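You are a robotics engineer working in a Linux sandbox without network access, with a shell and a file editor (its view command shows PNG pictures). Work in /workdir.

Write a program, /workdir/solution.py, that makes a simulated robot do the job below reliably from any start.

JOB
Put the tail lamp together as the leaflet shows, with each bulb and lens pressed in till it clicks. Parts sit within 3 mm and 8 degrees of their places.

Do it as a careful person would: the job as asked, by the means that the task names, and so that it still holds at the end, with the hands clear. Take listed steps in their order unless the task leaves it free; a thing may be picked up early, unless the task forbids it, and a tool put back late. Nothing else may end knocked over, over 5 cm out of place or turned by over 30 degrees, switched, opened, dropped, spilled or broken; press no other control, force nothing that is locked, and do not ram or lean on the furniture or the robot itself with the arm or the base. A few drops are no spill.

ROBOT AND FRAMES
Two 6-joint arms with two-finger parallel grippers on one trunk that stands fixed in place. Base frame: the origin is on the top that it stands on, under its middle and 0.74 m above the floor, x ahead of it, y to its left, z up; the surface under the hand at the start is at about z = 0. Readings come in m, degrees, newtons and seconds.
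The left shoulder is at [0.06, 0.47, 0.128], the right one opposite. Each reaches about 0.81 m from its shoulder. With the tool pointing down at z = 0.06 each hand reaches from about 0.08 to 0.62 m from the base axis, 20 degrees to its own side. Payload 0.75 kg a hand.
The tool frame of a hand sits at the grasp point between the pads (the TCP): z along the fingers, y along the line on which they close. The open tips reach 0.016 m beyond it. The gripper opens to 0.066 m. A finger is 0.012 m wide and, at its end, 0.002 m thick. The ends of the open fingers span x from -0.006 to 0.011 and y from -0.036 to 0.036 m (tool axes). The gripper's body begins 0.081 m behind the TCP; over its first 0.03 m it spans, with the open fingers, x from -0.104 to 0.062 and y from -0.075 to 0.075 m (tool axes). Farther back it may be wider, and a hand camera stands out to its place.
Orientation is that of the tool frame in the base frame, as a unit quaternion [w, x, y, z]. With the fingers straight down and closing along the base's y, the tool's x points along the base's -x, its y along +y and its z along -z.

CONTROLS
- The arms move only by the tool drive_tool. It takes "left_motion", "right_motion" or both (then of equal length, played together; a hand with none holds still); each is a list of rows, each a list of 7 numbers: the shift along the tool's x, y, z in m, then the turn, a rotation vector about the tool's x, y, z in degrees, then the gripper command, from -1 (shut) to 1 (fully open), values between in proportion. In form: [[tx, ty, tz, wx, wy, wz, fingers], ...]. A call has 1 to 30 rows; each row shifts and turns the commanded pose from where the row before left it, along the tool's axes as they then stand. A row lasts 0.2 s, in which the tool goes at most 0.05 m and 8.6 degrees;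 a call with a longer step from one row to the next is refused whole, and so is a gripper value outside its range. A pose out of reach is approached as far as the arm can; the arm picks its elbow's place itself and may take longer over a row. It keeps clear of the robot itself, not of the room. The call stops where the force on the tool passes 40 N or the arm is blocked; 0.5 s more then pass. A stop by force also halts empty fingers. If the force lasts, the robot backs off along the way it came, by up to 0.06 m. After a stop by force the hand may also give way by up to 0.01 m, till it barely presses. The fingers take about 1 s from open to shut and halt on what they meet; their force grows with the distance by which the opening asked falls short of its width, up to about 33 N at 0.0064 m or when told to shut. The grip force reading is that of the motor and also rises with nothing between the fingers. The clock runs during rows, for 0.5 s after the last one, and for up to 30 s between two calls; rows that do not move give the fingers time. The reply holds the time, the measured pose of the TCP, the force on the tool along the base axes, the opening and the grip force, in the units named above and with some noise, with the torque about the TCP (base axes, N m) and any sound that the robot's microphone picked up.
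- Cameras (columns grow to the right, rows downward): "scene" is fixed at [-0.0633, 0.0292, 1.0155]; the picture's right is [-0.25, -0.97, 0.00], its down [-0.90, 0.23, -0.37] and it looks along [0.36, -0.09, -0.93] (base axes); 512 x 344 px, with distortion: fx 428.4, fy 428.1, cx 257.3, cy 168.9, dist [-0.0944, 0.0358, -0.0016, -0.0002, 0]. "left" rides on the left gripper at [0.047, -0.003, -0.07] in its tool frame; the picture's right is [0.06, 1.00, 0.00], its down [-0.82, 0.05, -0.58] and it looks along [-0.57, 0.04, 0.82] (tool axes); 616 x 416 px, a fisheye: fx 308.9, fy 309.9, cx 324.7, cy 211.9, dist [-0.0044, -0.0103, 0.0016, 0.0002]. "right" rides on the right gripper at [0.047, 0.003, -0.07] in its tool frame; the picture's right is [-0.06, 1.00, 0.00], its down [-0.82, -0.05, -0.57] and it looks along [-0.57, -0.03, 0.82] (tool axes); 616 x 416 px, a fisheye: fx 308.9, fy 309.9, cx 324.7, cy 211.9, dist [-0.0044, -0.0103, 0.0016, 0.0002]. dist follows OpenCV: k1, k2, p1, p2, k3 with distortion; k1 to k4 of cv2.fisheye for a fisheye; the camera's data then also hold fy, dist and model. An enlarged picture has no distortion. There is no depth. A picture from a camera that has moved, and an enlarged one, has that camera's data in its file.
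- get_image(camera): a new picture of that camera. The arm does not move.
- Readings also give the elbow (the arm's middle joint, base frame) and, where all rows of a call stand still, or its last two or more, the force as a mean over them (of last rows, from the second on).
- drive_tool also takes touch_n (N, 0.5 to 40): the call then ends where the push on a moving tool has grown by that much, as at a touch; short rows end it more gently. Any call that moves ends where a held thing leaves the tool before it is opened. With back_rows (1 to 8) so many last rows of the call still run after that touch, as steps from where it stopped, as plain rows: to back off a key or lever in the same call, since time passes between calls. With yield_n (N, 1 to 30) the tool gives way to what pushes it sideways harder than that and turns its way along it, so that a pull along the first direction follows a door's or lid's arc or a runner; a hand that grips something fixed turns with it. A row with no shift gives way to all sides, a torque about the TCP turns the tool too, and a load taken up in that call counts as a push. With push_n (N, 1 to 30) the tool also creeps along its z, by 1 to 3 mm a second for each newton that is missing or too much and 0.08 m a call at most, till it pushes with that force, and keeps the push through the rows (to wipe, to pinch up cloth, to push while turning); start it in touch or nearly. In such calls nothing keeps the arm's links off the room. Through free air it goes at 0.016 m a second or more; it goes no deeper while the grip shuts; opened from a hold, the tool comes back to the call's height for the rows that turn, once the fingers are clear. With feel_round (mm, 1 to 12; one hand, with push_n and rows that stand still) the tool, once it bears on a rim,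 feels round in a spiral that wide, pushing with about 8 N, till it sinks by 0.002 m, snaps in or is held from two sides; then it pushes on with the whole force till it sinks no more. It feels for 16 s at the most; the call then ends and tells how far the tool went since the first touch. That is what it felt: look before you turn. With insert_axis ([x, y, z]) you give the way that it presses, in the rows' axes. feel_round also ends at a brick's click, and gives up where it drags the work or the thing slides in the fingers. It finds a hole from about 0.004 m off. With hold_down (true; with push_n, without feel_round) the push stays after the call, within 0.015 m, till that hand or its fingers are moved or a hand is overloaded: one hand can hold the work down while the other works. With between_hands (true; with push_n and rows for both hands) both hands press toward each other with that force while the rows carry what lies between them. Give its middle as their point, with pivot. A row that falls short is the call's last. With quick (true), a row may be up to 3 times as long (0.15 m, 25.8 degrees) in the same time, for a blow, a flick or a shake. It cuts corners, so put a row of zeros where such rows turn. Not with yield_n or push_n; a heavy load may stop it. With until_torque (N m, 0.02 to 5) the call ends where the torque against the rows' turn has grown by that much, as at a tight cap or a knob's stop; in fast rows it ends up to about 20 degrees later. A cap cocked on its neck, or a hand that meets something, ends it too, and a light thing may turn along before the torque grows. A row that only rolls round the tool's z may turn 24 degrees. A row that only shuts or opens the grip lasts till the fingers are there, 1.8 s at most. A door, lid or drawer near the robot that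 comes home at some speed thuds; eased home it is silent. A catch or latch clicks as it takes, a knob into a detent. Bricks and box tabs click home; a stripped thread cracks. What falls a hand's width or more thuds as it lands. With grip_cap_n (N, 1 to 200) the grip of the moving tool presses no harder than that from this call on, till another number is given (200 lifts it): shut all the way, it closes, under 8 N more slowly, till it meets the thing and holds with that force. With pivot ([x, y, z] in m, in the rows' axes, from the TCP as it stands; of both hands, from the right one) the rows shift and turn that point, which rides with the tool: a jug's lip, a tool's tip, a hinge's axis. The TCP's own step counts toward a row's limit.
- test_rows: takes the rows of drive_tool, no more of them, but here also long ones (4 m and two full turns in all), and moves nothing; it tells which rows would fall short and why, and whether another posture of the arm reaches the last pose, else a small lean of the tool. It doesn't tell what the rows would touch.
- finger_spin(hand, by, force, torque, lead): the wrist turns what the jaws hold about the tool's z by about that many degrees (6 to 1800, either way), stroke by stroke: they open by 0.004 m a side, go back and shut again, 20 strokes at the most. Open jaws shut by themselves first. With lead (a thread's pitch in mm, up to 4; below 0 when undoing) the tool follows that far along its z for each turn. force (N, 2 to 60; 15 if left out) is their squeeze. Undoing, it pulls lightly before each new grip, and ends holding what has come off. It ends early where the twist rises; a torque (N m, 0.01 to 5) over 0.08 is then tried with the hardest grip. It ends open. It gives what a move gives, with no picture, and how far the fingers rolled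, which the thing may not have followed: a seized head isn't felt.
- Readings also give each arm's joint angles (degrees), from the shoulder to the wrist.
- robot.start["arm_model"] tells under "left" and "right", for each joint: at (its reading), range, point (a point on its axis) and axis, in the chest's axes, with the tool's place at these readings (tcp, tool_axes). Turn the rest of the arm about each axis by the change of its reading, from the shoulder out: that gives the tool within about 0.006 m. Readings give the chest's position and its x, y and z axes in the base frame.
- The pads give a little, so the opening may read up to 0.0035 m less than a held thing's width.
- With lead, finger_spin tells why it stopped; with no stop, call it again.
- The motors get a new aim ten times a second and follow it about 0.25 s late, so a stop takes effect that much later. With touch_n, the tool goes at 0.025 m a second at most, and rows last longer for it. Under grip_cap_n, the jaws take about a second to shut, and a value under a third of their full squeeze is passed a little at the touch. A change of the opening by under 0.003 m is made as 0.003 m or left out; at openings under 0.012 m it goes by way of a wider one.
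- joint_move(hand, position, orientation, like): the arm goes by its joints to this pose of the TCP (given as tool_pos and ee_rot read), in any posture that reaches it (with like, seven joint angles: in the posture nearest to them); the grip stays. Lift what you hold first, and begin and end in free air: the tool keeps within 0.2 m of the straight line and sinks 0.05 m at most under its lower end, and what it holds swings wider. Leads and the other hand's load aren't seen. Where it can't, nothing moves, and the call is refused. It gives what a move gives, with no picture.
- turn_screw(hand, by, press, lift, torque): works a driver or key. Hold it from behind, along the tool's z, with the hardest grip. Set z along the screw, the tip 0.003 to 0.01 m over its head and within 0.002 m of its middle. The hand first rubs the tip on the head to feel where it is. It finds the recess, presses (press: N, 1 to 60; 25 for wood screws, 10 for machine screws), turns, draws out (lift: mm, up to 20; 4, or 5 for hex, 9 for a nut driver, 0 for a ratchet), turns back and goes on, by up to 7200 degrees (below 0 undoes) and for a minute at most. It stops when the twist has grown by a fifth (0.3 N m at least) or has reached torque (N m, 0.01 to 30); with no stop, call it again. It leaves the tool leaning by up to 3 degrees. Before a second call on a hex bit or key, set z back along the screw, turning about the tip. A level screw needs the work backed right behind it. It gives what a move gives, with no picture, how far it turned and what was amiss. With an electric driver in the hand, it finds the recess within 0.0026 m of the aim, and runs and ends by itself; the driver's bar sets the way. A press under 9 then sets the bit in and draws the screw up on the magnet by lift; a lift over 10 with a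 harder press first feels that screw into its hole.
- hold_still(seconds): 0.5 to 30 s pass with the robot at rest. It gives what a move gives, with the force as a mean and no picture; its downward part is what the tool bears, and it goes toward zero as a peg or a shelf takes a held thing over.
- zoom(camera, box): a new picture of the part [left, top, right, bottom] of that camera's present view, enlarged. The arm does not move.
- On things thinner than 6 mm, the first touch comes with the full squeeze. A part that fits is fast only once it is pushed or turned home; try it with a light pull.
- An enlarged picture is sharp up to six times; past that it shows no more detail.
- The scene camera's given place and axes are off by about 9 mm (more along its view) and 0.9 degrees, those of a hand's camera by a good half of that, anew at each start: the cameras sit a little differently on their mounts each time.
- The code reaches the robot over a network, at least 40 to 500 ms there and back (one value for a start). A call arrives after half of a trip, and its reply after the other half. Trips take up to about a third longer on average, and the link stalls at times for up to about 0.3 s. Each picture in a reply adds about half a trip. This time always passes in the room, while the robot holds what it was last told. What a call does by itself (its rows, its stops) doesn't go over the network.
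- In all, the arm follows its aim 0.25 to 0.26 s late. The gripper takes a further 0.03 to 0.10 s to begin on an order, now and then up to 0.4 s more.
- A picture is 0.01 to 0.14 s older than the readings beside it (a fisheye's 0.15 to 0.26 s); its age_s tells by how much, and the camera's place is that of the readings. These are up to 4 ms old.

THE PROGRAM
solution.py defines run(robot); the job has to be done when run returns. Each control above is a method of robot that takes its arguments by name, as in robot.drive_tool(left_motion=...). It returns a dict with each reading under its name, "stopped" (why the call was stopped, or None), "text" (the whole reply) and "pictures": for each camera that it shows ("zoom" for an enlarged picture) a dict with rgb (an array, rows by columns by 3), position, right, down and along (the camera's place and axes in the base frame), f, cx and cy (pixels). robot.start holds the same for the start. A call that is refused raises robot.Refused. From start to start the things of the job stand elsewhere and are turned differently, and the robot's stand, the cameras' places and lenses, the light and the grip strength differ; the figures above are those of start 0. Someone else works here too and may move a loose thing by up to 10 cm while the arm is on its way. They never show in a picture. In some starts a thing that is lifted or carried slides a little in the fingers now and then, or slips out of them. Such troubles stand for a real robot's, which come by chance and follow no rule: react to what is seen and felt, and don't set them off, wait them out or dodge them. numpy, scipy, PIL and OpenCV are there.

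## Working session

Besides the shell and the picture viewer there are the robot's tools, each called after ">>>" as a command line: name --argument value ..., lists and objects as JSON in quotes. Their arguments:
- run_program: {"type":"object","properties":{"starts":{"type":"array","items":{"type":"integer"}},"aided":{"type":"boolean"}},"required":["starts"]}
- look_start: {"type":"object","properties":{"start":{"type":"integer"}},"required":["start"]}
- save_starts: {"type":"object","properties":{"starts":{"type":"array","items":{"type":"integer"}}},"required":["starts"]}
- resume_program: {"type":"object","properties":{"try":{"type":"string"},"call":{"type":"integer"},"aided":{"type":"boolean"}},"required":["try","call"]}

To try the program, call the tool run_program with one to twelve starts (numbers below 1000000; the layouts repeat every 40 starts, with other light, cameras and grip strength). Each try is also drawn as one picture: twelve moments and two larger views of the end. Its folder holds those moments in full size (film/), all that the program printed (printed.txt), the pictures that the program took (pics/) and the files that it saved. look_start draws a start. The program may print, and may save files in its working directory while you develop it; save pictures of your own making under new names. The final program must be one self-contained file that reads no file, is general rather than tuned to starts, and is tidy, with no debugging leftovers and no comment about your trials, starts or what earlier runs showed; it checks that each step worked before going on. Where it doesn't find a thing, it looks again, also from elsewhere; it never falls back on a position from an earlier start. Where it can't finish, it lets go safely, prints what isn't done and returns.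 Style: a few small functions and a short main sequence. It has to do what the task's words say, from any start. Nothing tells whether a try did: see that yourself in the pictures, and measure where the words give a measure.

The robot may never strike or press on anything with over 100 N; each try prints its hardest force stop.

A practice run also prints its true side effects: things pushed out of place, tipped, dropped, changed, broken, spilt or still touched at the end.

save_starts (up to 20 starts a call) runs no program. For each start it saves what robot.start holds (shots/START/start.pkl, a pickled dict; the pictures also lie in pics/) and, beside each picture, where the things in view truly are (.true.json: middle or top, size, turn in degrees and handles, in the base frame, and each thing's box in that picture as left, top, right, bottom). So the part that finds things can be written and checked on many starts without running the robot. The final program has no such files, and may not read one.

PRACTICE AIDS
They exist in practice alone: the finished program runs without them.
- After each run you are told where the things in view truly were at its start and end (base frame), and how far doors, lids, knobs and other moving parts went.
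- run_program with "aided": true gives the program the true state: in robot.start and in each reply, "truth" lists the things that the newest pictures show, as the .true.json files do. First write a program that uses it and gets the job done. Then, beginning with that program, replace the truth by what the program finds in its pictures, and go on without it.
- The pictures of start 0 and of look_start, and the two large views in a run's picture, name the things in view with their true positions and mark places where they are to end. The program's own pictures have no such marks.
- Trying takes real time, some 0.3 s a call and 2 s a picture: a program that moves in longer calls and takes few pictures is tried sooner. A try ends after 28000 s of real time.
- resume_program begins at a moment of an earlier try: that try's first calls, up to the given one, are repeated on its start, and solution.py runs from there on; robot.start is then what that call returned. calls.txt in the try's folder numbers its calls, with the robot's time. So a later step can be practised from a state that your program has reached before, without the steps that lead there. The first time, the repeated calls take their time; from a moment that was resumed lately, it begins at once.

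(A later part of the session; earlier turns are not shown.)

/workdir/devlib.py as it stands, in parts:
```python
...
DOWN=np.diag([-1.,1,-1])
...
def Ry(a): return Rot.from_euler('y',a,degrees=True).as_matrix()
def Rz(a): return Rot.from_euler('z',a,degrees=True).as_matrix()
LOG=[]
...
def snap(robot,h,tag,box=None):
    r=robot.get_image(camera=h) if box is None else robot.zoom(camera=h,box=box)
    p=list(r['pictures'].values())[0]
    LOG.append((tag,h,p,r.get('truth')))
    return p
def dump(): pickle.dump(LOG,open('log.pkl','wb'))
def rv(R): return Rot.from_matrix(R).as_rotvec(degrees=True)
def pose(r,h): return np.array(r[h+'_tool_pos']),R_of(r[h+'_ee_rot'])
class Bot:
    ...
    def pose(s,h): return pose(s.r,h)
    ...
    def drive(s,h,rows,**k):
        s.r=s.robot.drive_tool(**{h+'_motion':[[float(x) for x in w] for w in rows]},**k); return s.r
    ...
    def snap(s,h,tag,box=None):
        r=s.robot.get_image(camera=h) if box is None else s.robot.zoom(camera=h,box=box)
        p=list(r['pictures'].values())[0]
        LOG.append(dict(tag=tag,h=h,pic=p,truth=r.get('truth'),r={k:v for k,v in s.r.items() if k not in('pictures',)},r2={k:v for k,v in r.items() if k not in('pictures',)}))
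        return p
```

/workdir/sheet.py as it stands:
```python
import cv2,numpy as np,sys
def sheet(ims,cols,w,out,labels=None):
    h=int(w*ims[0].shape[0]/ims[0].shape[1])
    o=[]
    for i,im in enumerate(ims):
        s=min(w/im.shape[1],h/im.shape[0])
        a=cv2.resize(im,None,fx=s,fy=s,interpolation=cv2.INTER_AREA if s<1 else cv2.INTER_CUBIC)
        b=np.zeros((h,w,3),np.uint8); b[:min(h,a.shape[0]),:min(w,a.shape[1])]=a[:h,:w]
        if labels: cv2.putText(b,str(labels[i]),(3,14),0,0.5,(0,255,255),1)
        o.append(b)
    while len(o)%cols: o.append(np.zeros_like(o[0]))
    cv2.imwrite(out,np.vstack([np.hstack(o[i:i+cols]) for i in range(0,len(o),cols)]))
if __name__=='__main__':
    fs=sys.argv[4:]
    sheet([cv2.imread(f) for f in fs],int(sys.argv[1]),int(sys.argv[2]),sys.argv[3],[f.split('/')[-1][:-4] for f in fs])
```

>>> run_program --starts '[0]'

```text
start 0: the program ran to its end; ended at 118 s after 101 calls; force stops 0; side effects: none; picture: runs/006_start0/film.png
truly, at the start (base frame, m): lamp reflector middle [0.437, 0.269, 0.013], turned -179.0 degrees; stop bulb middle [0.346, 0.402, 0.013], turned 33.0 degrees; amber bulb middle [0.362, 0.114, 0.018], turned 89.0 degrees; amber bulb middle [0.202, 0.365, 0.008], turned -26.0 degrees; stop lens middle [0.403, -0.166, 0.023], turned 73.0 degrees; indicator lens middle [0.284, -0.21, 0.02], turned 115.0 degrees; indicator lens middle [0.218, -0.321, 0.02], turned 151.0 degrees; leaflet middle [0.569, 0.014, 0.133], turned -91.0 degrees
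truly, at the end (base frame, m): lamp reflector middle [0.437, 0.269, 0.013], turned -179.0 degrees; stop bulb middle [0.346, 0.402, 0.013], turned 33.0 degrees; amber bulb middle [0.362, 0.114, 0.018], turned 89.0 degrees; amber bulb middle [0.202, 0.365, 0.008], turned -26.0 degrees; stop lens middle [0.403, -0.166, 0.023], turned 73.0 degrees; indicator lens middle [0.284, -0.21, 0.02], turned 115.0 degrees; indicator lens middle [0.218, -0.321, 0.02], turned 151.0 degrees; leaflet middle [0.569, 0.014, 0.133], turned -91.0 degrees
.6] [59.7 31.2  0.  71.4 -0.1 78.4 59.8] 88.9
1 [ 0.5  3.2 -1.2] [1.03 0.46 0.23] [-1.1, 1.7, -4.5] [59.7 31.2  0.  71.4 -0.1 78.7 59.8] 90.1
1 [0.6 2.5 0.1] [1.03 0.46 0.23] [-0.6, 2.6, -4.5] [59.7 31.2  0.  71.1 -0.1 78.8 59.8] 91.2
1 [0.5 2.4 1.4] [1.03 0.46 0.23] [-0.4, 3.3, -4.0] [59.7 31.2  0.  70.9 -0.1 79.  59.8] 92.3
-1 [0.9 1.9 1.4] [0.92 0.34 0.23] [3.6, -5.7, -1.3] [59.7 31.2  0.  70.9 -0.1 78.9 59.8] 93.5
-1 [1.3 1.3 1.8] [0.69 0.23 0.23] [3.1, -6.0, -0.1] [59.7 31.1  0.  70.9 -0.1 78.7 59.8] 94.6
-1 [1.3 1.1 1.9] [0.57 0.23 0.23] [0.9, -3.0, -0.8] [59.7 31.1  0.  70.9 -0.1 78.6 59.8] 95.8
-1 [1.3 1.1 2. ] [0.57 0.23 0.11] [1.4, -3.1, -1.2] [59.7 31.1  0.  70.9 -0.1 78.6 59.8] 96.9
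-1 [ 1.9 -0.2  1.9] [0.34 0.   0.11] [4.3, -7.2, 1.7] [59.7 31.1  0.  70.9 -0.1 78.3 59.8] 98.0
-1 [ 1.9 -0.2  1.9] [0.34 0.   0.11] [3.9, -7.3, 0.9] [59.7 31.1  0.  70.9 -0.1 78.2 59.8] 99.1
-1 [ 2.  -0.5  1.8] [0.23 0.   0.11] [3.4, -5.8, 1.2] [59.7 31.1  0.  71.  -0.1 78.1 59.8] 100.3
-1 [ 2.1 -0.5  1.8] [ 0.11 -0.11  0.11] [5.4, -7.9, 1.4] [59.7 31.1  0.  71.  -0.1 78.1 59.8] 101.4
-1 [ 2.2 -0.7  1.4] [ 0.11 -0.11  0.11] [4.6, -7.6, 2.5] [59.7 31.1  0.  71.1 -0.1 77.9 59.8] 102.5
-1 [ 2.4 -0.9  1.2] [ 0.   -0.23  0.11] [3.9, -5.9, 2.7] [59.7 31.1  0.  71.2 -0.1 77.7 59.8] 103.7
-1 [ 1.9 -0.4 -0.5] [ 0.   -0.23  0.11] [4.6, -6.2, 2.0] [59.7 31.   0.  71.5 -0.1 77.4 59.8] 104.8
-1 [ 1.8 -0.4 -0.6] [ 0.   -0.23  0.11] [2.9, -5.3, 1.5] [59.7 31.   0.  71.5 -0.1 77.4 59.8] 105.9
-1 [ 2.  -0.7 -0.9] [-0.11 -0.23  0.11] [2.9, -5.9, 1.7] [59.7 31.   0.  71.6 -0.1 77.2 59.8] 107.1
-1 [ 1.7 -0.4 -2.4] [-0.11 -0.23  0.11] [2.9, -5.1, 2.2] [59.7 31.   0.  71.9 -0.1 76.9 59.8] 108.2
-1 [ 1.7 -0.5 -2.5] [-0.11 -0.23  0.11] [2.4, -5.2, 1.8] [59.7 31.   0.  71.9 -0.1 76.9 59.8] 109.3
-1 [ 1.8 -0.7 -2.9] [-0.23 -0.34  0.11] [3.3, -4.4, 2.5] [59.7 31.   0.  72.  -0.1 76.7 59.8] 110.5
1 [ 1.9 -0.5 -3.3] [-0.11 -0.23  0.11] [3.6, -5.2, 1.9] [59.7 31.   0.  72.1 -0.1 76.7 59.8] 111.6
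1 [ 1.8 -0.4 -3.5] [-0.11 -0.23  0.11] [1.2, -1.7, 0.4] [59.7 31.   0.  72.1 -0.1 76.7 59.8] 112.8
1 [ 1.4  0.5 -3.7] [ 0.11 -0.11  0.11] [-1.4, 3.8, -1.0] [59.7 31.   0.  72.1 -0.1 76.9 59.8] 113.9
1 [ 1.1  0.8 -3.7] [0.23 0.   0.11] [-1.4, 3.2, -0.7] [59.7 31.1  0.  72.1 -0.1 77.1 59.8] 115.0
1 [ 1.1  1.1 -3.4] [0.23 0.   0.11] [-0.7, 1.9, -0.9] [59.7 31.1  0.  72.1 -0.1 77.2 59.8] 116.2
1 [ 0.7  1.6 -3.3] [0.46 0.11 0.11] [-3.0, 4.6, -2.9] [59.7 31.1  0.  72.  -0.1 77.4 59.8] 117.3
81.12434434890747
```

```bash
cd /workdir; cat runs/006*/printed.txt | sed 's/  */ /g'
```

```text
go [ 1.4 -1.5 5.7] [-0.3438 -0.573 0. ] 3.9
hold [ 1.7 -1.3 4.9] [-0.4584 -0.6875 0. ] 5.3
hold [ 1.5 -1.2 4.6] [-0.3438 -0.6875 0. ] 6.7
hold [ 1.3 -1.2 4.1] [-0.3438 -0.6875 0. ] 8.2
axis 0
1 [ 1.2 -1.1 3.9] [-0.34 -0.69 0. ] [-1.7, 4.2, 2.9] [59.9 30.5 0. 71.5 -0.4 77.4 60. ] 9.3
1 [ 1.2 -1.1 3.7] [-0.34 -0.57 0. ] [-1.6, 1.3, 2.6] [59.9 30.5 0. 71.5 -0.4 77.4 60. ] 10.4
1 [ 1.4 -1.2 2.8] [-0.23 -0.57 0. ] [-4.1, 4.3, 1.0] [59.9 30.6 0. 71.5 -0.4 77.4 60. ] 11.6
1 [ 1.1 -0.7 0.4] [ 0.11 -0.46 0. ] [-7.2, 10.9, -3.2] [59.9 30.9 0. 71.5 -0.4 77.5 60. ] 12.7
1 [ 1.3 -0.8 1. ] [ 0.23 -0.46 -0.11] [-7.5, 10.9, -1.1] [59.9 30.9 0. 71.4 -0.4 77.6 59.9] 13.9
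1 [ 2.6 -0.8 1.3] [ 0.23 -0.46 0. ] [-7.5, 10.4, -1.2] [59.8 31.1 0. 71. -0.4 77.8 59.8] 15.0
1 [ 3.9 -1.1 2. ] [ 0.23 -0.46 -0.11] [-7.9, 11.4, -0.2] [59.6 31.3 0. 70.6 -0.4 78.1 59.6] 16.1
1 [ 4.8 -0.6 1.7] [ 0.23 -0.46 -0.11] [-4.3, 5.5, 0.0] [59.5 31.3 0. 70.6 -0.4 78.1 59.5] 17.3
1 [6.2 0. 1.3] [ 0.23 -0.46 -0.11] [-6.7, 10.3, -1.0] [59.4 31.4 0. 70.6 -0.4 78.1 59.3] 18.4
1 [6.5 0. 1.4] [ 0.23 -0.46 0. ] [-7.0, 10.3, -1.1] [59.3 31.4 0. 70.5 -0.4 78.1 59.3] 19.6
-1 [ 6.7 -0.1 1.3] [ 0.23 -0.46 0. ] [-6.4, 10.3, 0.1] [59.3 31.4 0. 70.5 -0.4 78.1 59.3] 20.7
-1 [7. 0. 1.4] [ 0.23 -0.46 0. ] [-5.3, 6.9, -0.9] [59.3 31.4 0. 70.5 -0.4 78.1 59.3] 21.8
-1 [ 7.1 -0.1 1.4] [ 0.23 -0.46 0. ] [-1.6, 2.5, 0.5] [59.3 31.4 0. 70.4 -0.4 78.1 59.3] 23.0
-1 [ 7.1 -0.1 1.4] [ 0.23 -0.46 0. ] [-1.2, 2.5, 0.5] [59.3 31.5 0. 70.4 -0.4 78.1 59.3] 24.1
-1 [ 7.3 -0.7 1.2] [ 0. -0.57 0. ] [2.1, -2.5, 1.6] [59.3 31.5 0. 70.4 -0.4 77.9 59.3] 25.2
-1 [ 7.2 -0.6 1.1] [ 0. -0.57 0. ] [2.4, -3.1, 2.0] [59.3 31.5 0. 70.5 -0.4 77.9 59.3] 26.4
-1 [ 7. -0.4 0.7] [ 0.11 -0.57 0.11] [4.4, -5.6, 2.3] [59.3 31.5 0. 70.5 -0.4 77.9 59.4] 27.5
-1 [ 5.9 1. -2.2] [ 0.34 -0.34 0.11] [6.3, -9.1, 1.6] [59.3 31.5 0. 71.1 -0.4 77.5 59.5] 28.7
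-1 [ 4.9 1.1 -3.1] [ 0.46 -0.23 0.11] [6.2, -9.5, 0.8] [59.5 31.4 0. 71.3 -0.4 77.5 59.6] 29.8
-1 [ 4.7 1.1 -3.1] [ 0.46 -0.23 0.11] [6.8, -9.6, 1.1] [59.5 31.4 0. 71.4 -0.4 77.5 59.7] 30.9
-1 [ 2.7 0.4 -3.8] [ 0.46 -0.23 0.11] [5.2, -9.3, 0.9] [59.7 31.4 0. 71.5 -0.4 77.4 59.8] 32.1
-1 [ 1.8 1. -5.3] [0.46 0. 0.23] [6.7, -11.1, 0.9] [59.7 31.4 0. 71.9 -0.2 77.3 59.8] 33.3
-1 [ 1.4 1.5 -6.1] [0.57 0.11 0.23] [6.7, -10.7, -0.1] [59.7 31.4 0. 72. -0.2 77.2 59.8] 34.4
-1 [ 0.3 1.1 -6.8] [0.69 0.11 0.23] [7.2, -12.7, 0.2] [59.8 31.3 0. 72.2 -0.2 77.1 60. ] 35.5
-1 [-0.9 2.5 -7.6] [0.8 0.23 0.23] [8.0, -12.9, -0.9] [59.9 31.2 0. 72.7 -0.2 76.9 60.1] 36.6
-1 [-2.1 2.5 -7.9] [0.8 0.23 0.23] [8.7, -12.8, -1.3] [60. 31. 0. 73. -0.2 76.8 60.2] 37.8
1 [-2.4 2.9 -7.7] [0.92 0.23 0.23] [0.8, -0.8, -3.1] [60. 31. 0. 73. -0.2 76.9 60.2] 38.9
1 [-3. 3.3 -7.1] [1.03 0.34 0.23] [-1.1, 3.6, -4.4] [60. 31. 0. 73. -0.2 77.1 60.2] 40.1
1 [-2.8 3. -6.6] [0.92 0.34 0.23] [-2.6, 4.1, -3.5] [60. 31. 0. 72.9 -0.2 77.1 60.2] 41.2
1 [-2.3 2.5 -6.2] [0.8 0.23 0.23] [-3.4, 4.6, -3.5] [60. 30.9 0. 72.8 -0.2 77.1 60.2] 42.5
1 [-1.8 1.9 -5.1] [0.69 0.11 0.23] [-3.7, 4.9, -2.3] [60. 30.9 0. 72.6 -0.2 77.2 60.2] 43.7
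1 [-1.6 0.9 -3.4] [0.57 0.11 0.11] [-4.9, 7.3, -2.3] [60. 30.9 0. 72.2 -0.2 77.3 60.1] 44.8
axis 1
1 [-1. 0.7 -2.3] [0.46 0. 0.11] [-5.0, 6.3, -2.2] [60. 30.9 0. 72. -0.2 77.4 60.1] 45.9
1 [-0.8 0.5 -2.1] [0.34 0. 0. ] [-1.7, 0.0, -0.8] [60. 30.9 0. 72. -0.2 77.4 60. ] 47.0
1 [-0.5 0.2 -2.2] [ 0.23 -0.11 0. ] [3.7, -7.5, 1.8] [60. 30.9 0. 72. -0.2 77.2 60. ] 48.2
1 [-0.8 0.7 -3.3] [0.34 0. 0. ] [4.1, -9.1, 0.5] [59.9 30.9 0. 72.2 -0.2 77.1 59.9] 49.3
1 [-1.1 2.5 -5.2] [0.57 0.11 0. ] [6.3, -11.3, 0.2] [59.8 30.9 0. 72.7 -0.2 77.1 59.8] 50.4
1 [-1.7 3.6 -6.7] [0.69 0.23 0. ] [5.9, -12.6, -0.7] [59.8 30.8 0. 73.1 -0.2 76.9 59.8] 51.6
1 [-1. 4.7 -6.3] [0.69 0.23 0. ] [7.0, -12.9, -1.1] [59.7 30.6 0. 73.3 -0.2 76.7 59.7] 52.7
1 [-1.9 5.9 -6.1] [0.69 0.23 0. ] [5.7, -13.0, -0.4] [59.7 30.3 0. 73.9 -0.1 76.5 59.7] 53.8
1 [-1.3 7. -5.8] [0.69 0.23 0. ] [6.3, -12.7, -0.6] [59.6 30.2 0. 74. -0.1 76.5 59.6] 55.0
1 [-0.8 7.9 -7. ] [0.69 0.23 0. ] [6.7, -13.3, 0.2] [59.5 30.1 0. 74.3 -0.1 76.3 59.5] 56.1
-1 [-0.8 8. -6.9] [0.69 0.23 0. ] [2.9, -7.3, -2.4] [59.5 30.1 0. 74.4 -0.1 76.3 59.5] 57.2
-1 [-0.8 8.3 -6.7] [0.69 0.23 0. ] [0.2, -1.0, -2.9] [59.5 30.1 0. 74.3 -0.1 76.3 59.5] 58.4
-1 [-1.1 8.5 -6.2] [0.8 0.34 0. ] [-0.6, 0.4, -2.9] [59.5 30. 0. 74.3 -0.1 76.5 59.5] 59.5
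-1 [-1.2 8.7 -5.9] [0.8 0.34 0. ] [-2.7, 4.3, -4.1] [59.5 30. 0. 74.3 -0.1 76.6 59.5] 60.6
-1 [-0.3 7.4 -3.4] [0.57 0.11 0. ] [-3.5, 5.5, -3.1] [59.5 30. 0. 73.8 -0.1 76.8 59.5] 61.8
-1 [-0.2 7.3 -3.2] [0.46 0.11 0. ] [-4.1, 6.3, -2.5] [59.5 30. 0. 73.7 -0.1 76.8 59.5] 62.9
-1 [ 0.7 5.5 -0.3] [0.34 0. 0. ] [-5.0, 8.3, -2.1] [59.5 30. 0. 73.2 -0.1 77. 59.5] 64.0
-1 [1.1 5.2 0.7] [ 0.23 -0.11 0. ] [-5.2, 9.7, -2.0] [59.5 30. 0. 73. -0.1 77.1 59.5] 65.2
-1 [1.3 4.4 1.1] [ 0.11 -0.11 0. ] [-6.4, 11.2, -2.2] [59.5 30.1 0. 72.8 -0.1 77.2 59.5] 66.3
-1 [2.3 3. 1.6] [ 0.11 -0.23 0. ] [-5.7, 11.6, -1.6] [59.5 30.4 0. 72.2 -0.1 77.4 59.5] 67.4
-1 [2.5 2.1 1.4] [ 0. -0.23 0.11] [-5.8, 11.3, -2.8] [59.5 30.5 0. 72. -0.1 77.5 59.6] 68.5
-1 [3.1 1. 1.2] [ 0. -0.23 0.11] [-5.7, 11.8, -1.6] [59.5 30.8 0. 71.5 -0.1 77.6 59.6] 69.7
-1 [3.6 0. 0.5] [ 0.11 -0.11 0.11] [-6.5, 11.8, -1.6] [59.5 31.1 0. 71.2 -0.1 77.7 59.6] 70.8
-1 [ 3.6 -0.2 0.9] [ 0.11 -0.11 0.23] [-5.7, 11.6, -1.3] [59.5 31.1 0. 71.1 -0.1 77.8 59.7] 72.0
-1 [ 3.6 -1.1 1.3] [ 0.11 -0.11 0.23] [-5.3, 11.5, -2.3] [59.6 31.3 0. 70.7 -0.1 78. 59.8] 73.1
-1 [ 3.6 -1.3 1.3] [ 0.11 -0.11 0.23] [-5.7, 11.2, -1.5] [59.6 31.3 0. 70.7 -0.1 78.1 59.8] 74.2
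1 [ 3.5 -1.4 1.4] [ 0.11 -0.11 0.23] [-3.2, 7.5, -0.6] [59.6 31.3 0. 70.6 -0.1 78.1 59.8] 75.4
1 [ 3.5 -1.5 1.4] [ 0.11 -0.11 0.23] [-1.4, 2.2, 0.4] [59.6 31.3 0. 70.6 -0.1 78.1 59.8] 76.5
1 [ 3.6 -1.8 1.3] [ 0. -0.23 0.23] [2.1, -2.5, 0.9] [59.6 31.3 0. 70.6 -0.1 78. 59.8] 77.6
1 [ 3.6 -2.1 0.7] [-0.11 -0.23 0.23] [4.5, -5.4, 1.4] [59.6 31.3 0. 70.7 -0.1 77.7 59.8] 78.8
1 [ 2.9 -0.7 -1.6] [ 0.11 -0.11 0.23] [4.7, -6.1, 0.9] [59.7 31.3 0. 71.2 -0.1 77.6 59.8] 79.9
1 [ 2.3 -0.2 -2.7] [0.23 0. 0.23] [4.8, -8.4, 1.1] [59.7 31.3 0. 71.4 -0.1 77.5 59.8] 81.0
axis 2
1 [ 2.2 -0.2 -2.7] [0.34 0. 0.23] [5.4, -8.5, 1.6] [59.7 31.3 0. 71.4 -0.1 77.5 59.8] 82.2
1 [ 2.1 -0.1 -2.7] [0.34 0. 0.23] [5.0, -6.3, 0.0] [59.7 31.3 0. 71.5 -0.1 77.5 59.8] 83.3
1 [ 1.9 0.5 -2.5] [0.46 0.11 0.23] [2.4, -3.8, -1.1] [59.7 31.3 0. 71.5 -0.1 77.6 59.8] 84.4
1 [ 1.3 1.3 -2.5] [0.69 0.23 0.23] [0.2, -0.8, -2.6] [59.7 31.3 0. 71.5 -0.1 78. 59.8] 85.5
1 [ 1.2 1.4 -2.3] [0.69 0.23 0.23] [-0.1, -0.8, -3.8] [59.7 31.3 0. 71.4 -0.1 78. 59.8] 86.7
1 [ 0.8 2.6 -1.8] [1.03 0.34 0.23] [-0.7, 0.9, -3.2] [59.7 31.2 0. 71.4 -0.1 78.4 59.8] 87.8
1 [ 0.9 2.5 -1.5] [0.92 0.34 0.23] [0.0, 0.7, -2.6] [59.7 31.2 0. 71.4 -0.1 78.4 59.8] 88.9
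1 [ 0.5 3.2 -1.2] [1.03 0.46 0.23] [-1.1, 1.7, -4.5] [59.7 31.2 0. 71.4 -0.1 78.7 59.8] 90.1
1 [0.6 2.5 0.1] [1.03 0.46 0.23] [-0.6, 2.6, -4.5] [59.7 31.2 0. 71.1 -0.1 78.8 59.8] 91.2
1 [0.5 2.4 1.4] [1.03 0.46 0.23] [-0.4, 3.3, -4.0] [59.7 31.2 0. 70.9 -0.1 79. 59.8] 92.3
-1 [0.9 1.9 1.4] [0.92 0.34 0.23] [3.6, -5.7, -1.3] [59.7 31.2 0. 70.9 -0.1 78.9 59.8] 93.5
-1 [1.3 1.3 1.8] [0.69 0.23 0.23] [3.1, -6.0, -0.1] [59.7 31.1 0. 70.9 -0.1 78.7 59.8] 94.6
-1 [1.3 1.1 1.9] [0.57 0.23 0.23] [0.9, -3.0, -0.8] [59.7 31.1 0. 70.9 -0.1 78.6 59.8] 95.8
-1 [1.3 1.1 2. ] [0.57 0.23 0.11] [1.4, -3.1, -1.2] [59.7 31.1 0. 70.9 -0.1 78.6 59.8] 96.9
-1 [ 1.9 -0.2 1.9] [0.34 0. 0.11] [4.3, -7.2, 1.7] [59.7 31.1 0. 70.9 -0.1 78.3 59.8] 98.0
-1 [ 1.9 -0.2 1.9] [0.34 0. 0.11] [3.9, -7.3, 0.9] [59.7 31.1 0. 70.9 -0.1 78.2 59.8] 99.1
-1 [ 2. -0.5 1.8] [0.23 0. 0.11] [3.4, -5.8, 1.2] [59.7 31.1 0. 71. -0.1 78.1 59.8] 100.3
-1 [ 2.1 -0.5 1.8] [ 0.11 -0.11 0.11] [5.4, -7.9, 1.4] [59.7 31.1 0. 71. -0.1 78.1 59.8] 101.4
-1 [ 2.2 -0.7 1.4] [ 0.11 -0.11 0.11] [4.6, -7.6, 2.5] [59.7 31.1 0. 71.1 -0.1 77.9 59.8] 102.5
-1 [ 2.4 -0.9 1.2] [ 0. -0.23 0.11] [3.9, -5.9, 2.7] [59.7 31.1 0. 71.2 -0.1 77.7 59.8] 103.7
-1 [ 1.9 -0.4 -0.5] [ 0. -0.23 0.11] [4.6, -6.2, 2.0] [59.7 31. 0. 71.5 -0.1 77.4 59.8] 104.8
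-1 [ 1.8 -0.4 -0.6] [ 0. -0.23 0.11] [2.9, -5.3, 1.5] [59.7 31. 0. 71.5 -0.1 77.4 59.8] 105.9
-1 [ 2. -0.7 -0.9] [-0.11 -0.23 0.11] [2.9, -5.9, 1.7] [59.7 31. 0. 71.6 -0.1 77.2 59.8] 107.1
-1 [ 1.7 -0.4 -2.4] [-0.11 -0.23 0.11] [2.9, -5.1, 2.2] [59.7 31. 0. 71.9 -0.1 76.9 59.8] 108.2
-1 [ 1.7 -0.5 -2.5] [-0.11 -0.23 0.11] [2.4, -5.2, 1.8] [59.7 31. 0. 71.9 -0.1 76.9 59.8] 109.3
-1 [ 1.8 -0.7 -2.9] [-0.23 -0.34 0.11] [3.3, -4.4, 2.5] [59.7 31. 0. 72. -0.1 76.7 59.8] 110.5
1 [ 1.9 -0.5 -3.3] [-0.11 -0.23 0.11] [3.6, -5.2, 1.9] [59.7 31. 0. 72.1 -0.1 76.7 59.8] 111.6
1 [ 1.8 -0.4 -3.5] [-0.11 -0.23 0.11] [1.2, -1.7, 0.4] [59.7 31. 0. 72.1 -0.1 76.7 59.8] 112.8
1 [ 1.4 0.5 -3.7] [ 0.11 -0.11 0.11] [-1.4, 3.8, -1.0] [59.7 31. 0. 72.1 -0.1 76.9 59.8] 113.9
1 [ 1.1 0.8 -3.7] [0.23 0. 0.11] [-1.4, 3.2, -0.7] [59.7 31.1 0. 72.1 -0.1 77.1 59.8] 115.0
1 [ 1.1 1.1 -3.4] [0.23 0. 0.11] [-0.7, 1.9, -0.9] [59.7 31.1 0. 72.1 -0.1 77.2 59.8] 116.2
1 [ 0.7 1.6 -3.3] [0.46 0.11 0.11] [-3.0, 4.6, -2.9] [59.7 31.1 0. 72. -0.1 77.4 59.8] 117.3
81.12434434890747
```

```bash
cd /workdir; cat >> devlib.py <<'E'
SIDE={'left':1,'right':-1}
LO=np.array([-175,-104,2,-175,-105,-175.]);HI=np.array([175,70,178,175,126,175.])
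def fk(h,q,full=False):
    m=-SIDE[h]; S=np.array([0.06,0.47*SIDE[h],0.128])
    R1=Rz(m*q[0]); R2=R1@Ry(q[1]); E=S+R2@[0.06,0,0.3]; R3=R2@Ry(q[2]); W=E+R3@[0,0,0.3]
    R4=R3@Rz(m*q[3]); R5=R4@Ry(q[4]); R=R5@Rz(m*q[5]); P=W+R@[0,0,0.1997]
    if not full: return P,R
    ax=np.array([m*R1[:,2],R1[:,1],R1[:,1],m*R3[:,2],R4[:,1],m*R[:,2]]); pt=np.array([S,S,E,W,W,W])
    return P,R,np.vstack([np.cross(ax,P-pt).T,ax.T])
def ik(h,P,R,flip=False):
    m=-SIDE[h]; W=np.array(P)-R@[0,0,0.1997]-[0.06,0.47*SIDE[h],0.128]
    a=np.degrees(np.arctan2(W[1],W[0])); r=np.hypot(W[0],W[1]); d=np.linalg.norm(W); L=np.hypot(.06,.3)
    c=(d*d-L*L-.09)/(2*L*.3)
    if abs(c)>1: return None
    bend=np.arccos(c); off=np.degrees(np.arctan2(.06,.3))
    q2=np.degrees(np.arctan2(r,W[2])-np.arctan2(.3*np.sin(bend),L+.3*c))-off; q3=np.degrees(bend)+off
    e=Rot.from_matrix((Rz(a)@Ry(q2+q3)).T@R).as_euler('ZYZ',degrees=True)
    if flip: e=np.array([(e[0]+360)%360-180,-e[1],(e[2]+360)%360-180])
    return np.array([m*a,q2,q3,m*e[0],e[1],m*e[2]])
def ok(q): return q is not None and (q>LO+1).all() and (q<HI-1).all()
def q6(r,h): return np.array(r[h+'_joint angles'])[[0,1,3,4,5,6]]
class JBot(Bot):
    def __init__(s,robot):
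        super().__init__(robot); s.qc={h:ik(h,s.pose(h)[0],DOWN) for h in SIDE}
    def jrows(s,h,qs):
        rows=[];P0,R0=fk(h,s.qc[h])
        for q in qs:
            P,R=fk(h,q); rows.append([*(R0.T@(P-P0)),*rv(R0.T@R),s.g[h]]); P0,R0=P,R
        s.qc[h]=np.array(qs[-1],float); return rows
    def jgo(s,h,q,rest=0,**k):
        q0=s.qc[h]
        for n in range(1,200):
            qs=[q0+(q-q0)*(i+1)/n for i in range(n)]
            s.qc[h]=q0; rows=s.jrows(h,qs); a=np.array(rows)
            if np.linalg.norm(a[:,:3],axis=1).max()<0.045 and np.linalg.norm(a[:,3:6],axis=1).max()<8.4: break
        rows+=[[0]*6+[s.g[h]]]*rest
        for i in range(0,len(rows),30): s.drive(h,rows[i:i+30],**k)
        if s.r['stopped']: print('STOP',s.r['stopped'])
        return s.r
E
python3 - <<'E'
exec(open('/workdir/devlib.py').read())
for i in (0,1,2,3):
    d=pickle.load(open(f'/workdir/shots/{i}/start.pkl','rb'))
    for h in SIDE:
        P,R=fk(h,q6(d,h)); p,r=pose(d,h); print((P-p)*1000,rv(R@r.T),ik(h,p,r)-q6(d,h), rv(r@DOWN.T), d['chest position'])
E
cat devlib.py > solution.py; cat >> solution.py <<'E'
def run(robot):
    b=JBot(robot); rng=np.random.default_rng(int(robot.start['pictures']['scene']['f']*10)); t=time.time()
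    H=np.array([0.318,0.03,0.025])
    for h in ('left','right'):
        o='right' if h=='left' else 'left'
        b.jgo(o,ik(o,[0.25,0.38*SIDE[o],0.25],DOWN))
        n=0
        while n<12:
            R=Rz(rng.uniform(-180,180)); R=Rot.from_rotvec([*rng.uniform(-25,25,2),0],degrees=True).as_matrix()@R@DOWN
            T=H+[0,rng.uniform(-.06,.06),0]
            dirn=R@Ry(-rng.uniform(10,28))@[0,0,1]
            C=T-dirn*rng.uniform(.13,.2); P=C-R@[.047,0,-.07]
            q=ik(h,P,R)
            if not ok(q) or q[4]<30 or q[2]<25 or P[2]<0.075 or P[0]>0.35 or abs(q[5]-b.qc[h][5])>150: continue
            b.jgo(h,q,rest=2); n+=1
            b.snap(h,'cal'); LOG[-1]['qc']=q
            print(h,q.round(1),(q6(b.r,h)-q).round(1))
        b.jgo(h,ik(h,[0.28,0.15*SIDE[h],0.2],DOWN))
    print(time.time()-t)
    dump()
E
```

```text
[ 0.1711 -0.5865 -0.1631] [ 0.0051 -0.0174 -0.0564] [-0.034  -0.1471  0.2071  0.0183 -0.0536  0.0273] [ 1.0313  0.8021 -0.3438] [-0.0, 0.0001, 0.1281]
[0.0323 0.1978 0.1116] [0.0735 0.1341 0.0694] [ 0.0608 -0.066   0.111  -0.1531 -0.0741  0.0925] [-0.9167  0.5729  0.2292] [-0.0, 0.0001, 0.1281]
[-0.2207 -0.2536 -0.0616] [ 0.057   0.039  -0.0701] [-0.0627 -0.0428  0.0406  0.0195 -0.0641  0.0069] [ 0.6875  1.0313 -0.2292] [-0.0, -0.0001, 0.128]
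[-0.5165  0.7039 -0.2246] [0.0554 0.082  0.0658] [-0.0549 -0.0821  0.099  -0.1023 -0.0182 -0.0139] [-1.1459  0.8021  0.4583] [-0.0, -0.0001, 0.128]
[ 0.0327 -0.1862 -0.0817] [0.0167 0.0169 0.0337] [-0.0092 -0.0558  0.0691 -0.0043 -0.0368 -0.0434] [ 1.0313  0.9167 -0.3438] [-0.0, 0.0, 0.1278]
[ 0.1055  0.5585 -0.5245] [-0.0064  0.0041  0.0546] [-0.0521 -0.0929  0.0241  0.0022  0.0616  0.0024] [-0.9167  0.9167  0.3438] [-0.0, 0.0, 0.1278]
[ 0.0556 -0.245  -0.2809] [0.0494 0.0492 0.0137] [-0.0141 -0.0866  0.0572 -0.0064 -0.04   -0.0288] [ 0.8021  0.8021 -0.2292] [-0.0, -0.0001, 0.1278]
[-0.0676  0.6681 -0.1609] [0.0413 0.0468 0.158 ] [-0.0287 -0.1239  0.1717 -0.0602 -0.0419  0.1197] [-1.0313  0.8021  0.4583] [-0.0, -0.0001, 0.1278]
```

>>> run_program --starts '[0,40,80]'

```text
start 0: the program ran to its end; ended at 107 s after 52 calls; force stops 0; side effects: none; picture: runs/007_start0/film.png
truly, at the start (base frame, m): lamp reflector middle [0.437, 0.269, 0.013], turned -179.0 degrees; stop bulb middle [0.346, 0.402, 0.013], turned 33.0 degrees; amber bulb middle [0.362, 0.114, 0.018], turned 89.0 degrees; amber bulb middle [0.202, 0.365, 0.008], turned -26.0 degrees; stop lens middle [0.403, -0.166, 0.023], turned 73.0 degrees; indicator lens middle [0.284, -0.21, 0.02], turned 115.0 degrees; indicator lens middle [0.218, -0.321, 0.02], turned 151.0 degrees; leaflet middle [0.569, 0.014, 0.133], turned -91.0 degrees
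truly, at the end (base frame, m): lamp reflector middle [0.437, 0.269, 0.013], turned -179.0 degrees; stop bulb middle [0.346, 0.402, 0.013], turned 33.0 degrees; amber bulb middle [0.362, 0.114, 0.018], turned 89.0 degrees; amber bulb middle [0.202, 0.365, 0.008], turned -26.0 degrees; stop lens middle [0.403, -0.166, 0.023], turned 73.0 degrees; indicator lens middle [0.284, -0.21, 0.02], turned 115.0 degrees; indicator lens middle [0.218, -0.321, 0.02], turned 151.0 degrees; leaflet middle [0.569, 0.014, 0.133], turned -91.0 degrees
left [ 64.9  13.  101.8 -13.3  42.7 166.7] [-0.4  1.  -0.9  0.5  1.6 -1.2]
left [61.5 19.7 89.6 -7.7 59.6 42. ] [ 0.4 -0.2 -0.2  0.2  1.6 -0.3]
left [ 55.   41.9  52.5  -1.  101.4  96.9] [ 0.3  0.1 -0.   0.   1.3 -0.5]
left [41.9 21.4 92.6 31.1 68.6 55.7] [ 0.1  1.2 -0.9 -0.8  1.2  0.7]
left [ 72.5  38.7  62.9 -25.   77.5 -78.3] [-0.1 -0.6  1.1  0.4  0.6  0. ]
left [  51.2   47.6   38.5   10.5  111.7 -112.7] [ 0.2  1.  -1.9 -0.1  2.1  0.5]
left [  56.7   19.    95.4    2.3   46.1 -138.2] [-0.5  0.6 -0.4 -0.   1.6  0.3]
left [ 69.   33.7  67.7 -18.9  72.8 -92.1] [-0.1 -0.6  0.9  0.2  0.9 -0.6]
left [ 61.5  13.4  91.9 -15.8  63.6 -94.5] [ 0.6  0.4  0.4 -0.1  0.8 -0.1]
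left [  72.8   53.3   38.1  -26.8   96.8 -114.9] [ 0.1 -1.2  2.5  0.2 -0.2  0.1]
left [ 64.3  28.5  65.8  -5.6  81.4 -54.7] [ 0.3  1.5 -0.8 -0.4  1.3 -0.5]
left [ 68.8  40.9  54.6 -20.7 102.8 -34.5] [-0.3  0.1 -0.  -0.1  1.  -1.1]
right [ 63.9  19.   84.7 -11.7  65.6 -46.5] [-0.2 -0.4  1.2  0.1  0.7  0.1]
right [55.2 28.2 78.6 12.5 58.6 48.7] [ 0.1 -0.2  0.7 -0.2  0.9 -0.2]
right [ 72.   57.3  26.9 -21.  103.4 -31.2] [-0.2  0.7 -0.8  0.2  1.4 -0.4]
right [ 67.   44.5  44.3 -13.4  90.5 -61.2] [ 0.3  1.7 -0.2 -0.3  0.6  0.1]
right [ 54.8  45.   44.   19.7  84.3 -32.7] [ 0.2  1.  -0.7 -0.4  1.5 -0.3]
right [62.3 48.1 43.8  5.  78.  75. ] [-0.1 -0.1  0.6  0.   0.3 -0.6]
right [ 54.4  42.8  49.4  14.3  94.9 102.8] [ 0.3  1.8 -0.7 -0.3  0.7 -0.2]
right [ 49.3  44.4  49.1  27.7  86.9 140.9] [ 0.2  0.1 -0.1 -0.4  0.8 -0.3]
right [ 73.1  45.   51.6 -25.4  91.4  -0.7] [-0.1  0.3 -0.2  0.2  0.6 -0.3]
right [  66.4   39.9   60.1  -15.3   83.5 -147.7] [ 0.3  1.7 -0.5 -0.1  1.1 -0.1]
right [ 54.7  35.   56.    6.7  95.8 -17.7] [ 0.3  1.5  0.5 -0.4  0.9 -0.7]
right [51.4 30.1 73.6 18.  69.6  4.8] [ 0.4  1.2 -0.1 -0.6  0.9  0. ]
119.53077793121338

start 40: the program ran to its end; ended at 85 s after 52 calls; force stops 0; side effects: none; picture: runs/007_start40/film.png
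truly, at the start (base frame, m): lamp reflector middle [0.438, 0.269, 0.013], turned -179.0 degrees; stop bulb middle [0.346, 0.402, 0.013], turned 33.0 degrees; amber bulb middle [0.362, 0.114, 0.018], turned 89.0 degrees; amber bulb middle [0.202, 0.365, 0.008], turned -26.0 degrees; stop lens middle [0.403, -0.166, 0.023], turned 73.0 degrees; indicator lens middle [0.284, -0.21, 0.02], turned 115.0 degrees; indicator lens middle [0.218, -0.321, 0.02], turned 151.0 degrees; leaflet middle [0.569, 0.014, 0.133], turned -91.0 degrees
truly, at the end (base frame, m): lamp reflector middle [0.438, 0.269, 0.013], turned -179.0 degrees; stop bulb middle [0.346, 0.402, 0.013], turned 33.0 degrees; amber bulb middle [0.362, 0.114, 0.018], turned 89.0 degrees; amber bulb middle [0.202, 0.365, 0.008], turned -26.0 degrees; stop lens middle [0.403, -0.166, 0.023], turned 73.0 degrees; indicator lens middle [0.284, -0.21, 0.02], turned 115.0 degrees; indicator lens middle [0.218, -0.321, 0.02], turned 151.0 degrees; leaflet middle [0.569, 0.014, 0.133], turned -91.0 degrees
left [46.2 28.2 71.4 26.  84.2 54.7] [ 0.5  0.2 -1.7 -0.5  1.6  0.7]
left [ 64.3  52.1  33.6 -12.6 113.8  92.7] [-0.1  1.2 -1.9 -0.2  1.9 -0.9]
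left [ 64.2  14.3 100.5 -15.6  50.4 160. ] [ 0.1  1.  -0.9  0.6  1.5 -1.4]
left [49.  39.7 53.4 28.6 88.2 49. ] [ 0.5  0.7 -1.  -0.5  1.6  1.2]
left [ 54.8  10.2 100.2   6.6  57.1  27.3] [-0.6  1.3 -1.2  0.1  1.9 -0.2]
left [ 64.9  15.   99.8 -12.4  40.5  -8.2] [-0.2 -0.1 -0.7  0.5  1.2 -0.7]
left [ 52.4  43.2  53.7  12.8  94.5 -37.2] [ 0.3  0.4 -0.4 -0.4  1.3  0.1]
left [59.5 27.2 75.5  5.4 69.9 24.5] [-0.2  1.6 -1.2 -0.1  1.8 -0.4]
left [ 58.1  30.1  63.6   1.7  85.6 -58.5] [ 0.5  0.7 -1.1 -0.2  1.9  0.6]
left [ 57.6   2.3 116.   -4.7  33.1  11.2] [ 0.3  0.8 -1.1  0.8  2.1 -1.6]
left [ 71.4  39.   59.7 -18.2  80.7 139.2] [-0.4  0.2 -0.2  0.2  0.9 -0.9]
left [ 66.2  25.6  76.1 -11.1  70.  149.1] [ 0.2  1.4 -0.8 -0.1  1.2 -0.8]
right [ 56.7  18.6  89.6   5.6  56.5 -47.7] [-0.3 -0.2  0.5  0.   1.1 -0.2]
right [  68.1   48.2   39.9  -17.1   94.2 -127.6] [-0.1  0.5 -0.4 -0.1  1.2 -0.2]
right [  73.    38.6   54.3  -23.1   86.8 -107. ] [ 0.3  1.6 -0.4  0.3  0.7 -0.8]
right [ 53.8  32.7  73.3  20.9  63.7 -43.8] [ 0.3  1.8 -1.1 -0.6  1.6 -0.1]
right [  64.1   27.4   77.8   -1.    51.9 -138.5] [-0.2  1.4 -0.7  0.1  1.2  0.2]
right [  66.7    8.3  111.1  -22.    30.3 -170.6] [-0.3  0.9 -0.9  1.6  1.6 -1.8]
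right [  71.3   30.3   78.4  -23.7   62.1 -149.6] [-0.2 -0.4  0.6  0.4  0.9 -1.3]
right [ 69.8  52.4  32.5 -16.2  96.  -53. ] [ 0.3  1.1 -1.5  0.   1.7 -1.1]
right [ 73.7  38.3  56.2 -23.3  83.3  31.5] [-0.2  2.2 -1.5  0.3  1.4 -1.4]
right [ 66.5  44.1  41.   -8.8 100.2  19.7] [ 0.3  1.  -1.7  0.1  2.  -0.6]
right [ 65.8  25.5  83.8 -10.9  55.2 141.7] [ 0.3  1.2 -0.7  0.5  1.4 -1.2]
right [ 78.6  39.9  59.3 -26.3  88.  105.6] [-2.  -2.2  4.   2.6 -4.2  5. ]
100.32326292991638

start 80: the program ran to its end; ended at 84 s after 52 calls; force stops 0; side effects: none; picture: runs/007_start80/film.png
truly, at the start (base frame, m): lamp reflector middle [0.438, 0.269, 0.013], turned -179.0 degrees; stop bulb middle [0.346, 0.402, 0.013], turned 33.0 degrees; amber bulb middle [0.362, 0.114, 0.018], turned 89.0 degrees; amber bulb middle [0.202, 0.365, 0.008], turned -26.0 degrees; stop lens middle [0.403, -0.166, 0.023], turned 73.0 degrees; indicator lens middle [0.284, -0.21, 0.02], turned 115.0 degrees; indicator lens middle [0.218, -0.321, 0.02], turned 151.0 degrees; leaflet middle [0.569, 0.014, 0.133], turned -91.0 degrees
truly, at the end (base frame, m): lamp reflector middle [0.438, 0.269, 0.013], turned -179.0 degrees; stop bulb middle [0.346, 0.402, 0.013], turned 33.0 degrees; amber bulb middle [0.362, 0.114, 0.018], turned 89.0 degrees; amber bulb middle [0.202, 0.365, 0.008], turned -26.0 degrees; stop lens middle [0.403, -0.166, 0.023], turned 73.0 degrees; indicator lens middle [0.284, -0.21, 0.02], turned 115.0 degrees; indicator lens middle [0.218, -0.321, 0.02], turned 151.0 degrees; leaflet middle [0.569, 0.014, 0.133], turned -91.0 degrees
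left [ 47.   40.7  60.7  32.8  80.9 -52.6] [ 0.4 -0.  -0.9 -0.8  1.5  0.9]
left [ 54.1  30.5  64.9   2.1  91.8 -66.2] [-0.5  1.6 -1.5  0.1  1.7 -0.4]
left [64.1 36.2 53.1 -5.4 87.4  9.3] [-0.3  0.5 -0.8  0.2  1.7 -0.9]
left [64.6 21.1 78.1 -6.7 67.5 10.9] [-0.4  1.5 -1.3  0.5  2.  -1.1]
left [ 59.6   9.1 110.3  -7.7  37.8 -20.5] [ 0.1  0.9 -0.8  0.5  1.5 -0.8]
left [  57.9   24.3   82.    -3.6   68.3 -134.9] [ 0.3 -0.  -0.1  0.1  1.2 -0.1]
left [ 61.5  20.1  87.2  -3.4  58.3 -30.9] [-0.4  1.  -0.8  0.3  1.6 -1. ]
left [  58.9   44.6   48.9    7.1   90.  -141.5] [ 0.4  0.1 -0.1  0.   1.1  0.2]
left [58.7 25.  82.2 -5.5 78.5 -7.6] [ 0.3  1.  -0.8  0.2  1.3 -0.8]
left [ 56.8  20.5  80.4   9.3  63.2 130.2] [ 0.5  1.6 -0.7 -0.1  2.1 -0.2]
left [59.4 20.1 85.8 -1.2 68.8  5.7] [-0.2  1.  -0.9  0.1  1.6 -0.1]
left [ 54.9  26.9  73.    8.4  71.2 -56.5] [ 0.4  0.1 -0.3 -0.2  1.6  0. ]
right [ 60.5  28.   76.7   7.3  57.9 118.3] [-0.  -0.2  0.3  0.   1.1 -0.7]
right [ 71.7  52.1  31.7 -21.8 109.8  69.8] [-0.1  0.7 -0.9  0.   1.2 -0.5]
right [ 70.9  26.2  75.4 -17.   64.5 161.3] [ 0.3  1.2 -0.2  0.4  0.7 -1.1]
right [50.9 23.  86.7 21.7 60.8 34.1] [ 0.3  1.5 -0.9 -0.4  1.3  0.5]
right [ 59.1  37.1  61.7   3.2  73.9 -79.5] [-0.1  0.6 -0.8  0.   1.9  0. ]
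right [ 62.5  24.3  79.1  -1.3  62.1 -36.3] [-0.2  1.5 -0.7  0.2  1.1 -0.9]
right [ 72.7  42.2  52.1 -19.3  78.4  -6.6] [ 0.2  0.2 -0.   0.3  1.1 -0.7]
right [ 65.9  36.6  61.3  -8.   77.2 -89.3] [ 0.2  2.  -1.2 -0.   1.3 -0.2]
right [  59.1   38.4   58.     9.7   66.8 -112.5] [ 0.1  0.3  0.3 -0.3  1.   0.2]
right [ 68.3  48.4  41.1 -14.8  99.9  -9.4] [-0.3  0.5 -0.5  0.1  1.2 -1.1]
right [ 54.2  29.9  75.6  21.5  59.5 -80.1] [ 0.2  1.6 -0.7 -0.4  1.3  0.2]
right [ 54.7  17.7  94.6  11.9  52.1 -33.4] [-0.3  1.3 -0.8  0.3  1.4 -0.9]
103.24873423576355
```

```bash
cd /workdir; ls runs; tail -qn1 runs/00[789]*/printed.txt
```

```text
002_start1
004_start0
005_start0
006_start0
007_start0
007_start40
007_start80
119.53077793121338
100.32326292991638
103.24873423576355
```

```bash
cd /workdir; python3 sheet.py 3 520 v/a.png $(ls runs/007_start0/pics/*t.png | sed -n '4p;10p;20p') $(ls runs/007_start40/pics/*t.png | sed -n '4p;10p;20p') $(ls runs/007_start80/pics/*t.png | sed -n '4p;10p;20p'); python3 -c "
import cv2
a=cv2.imread('runs/005_start0/pics/035_zoom.png');b=cv2.imread('runs/005_start0/pics/054_zoom.png');c=cv2.imread('runs/005_start0/pics/049_zoom.png')
import numpy as np
g=lambda x:(255*np.clip(x/200.,0,1)**0.8).astype('uint8')
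cv2.imwrite('v/b.png',np.hstack([cv2.resize(g(b[30:430,130:530]),(800,800),interpolation=2),cv2.resize(g(c[150:616,0:466]),(800,800),interpolation=2)]))"
```

```text
(no output)
```

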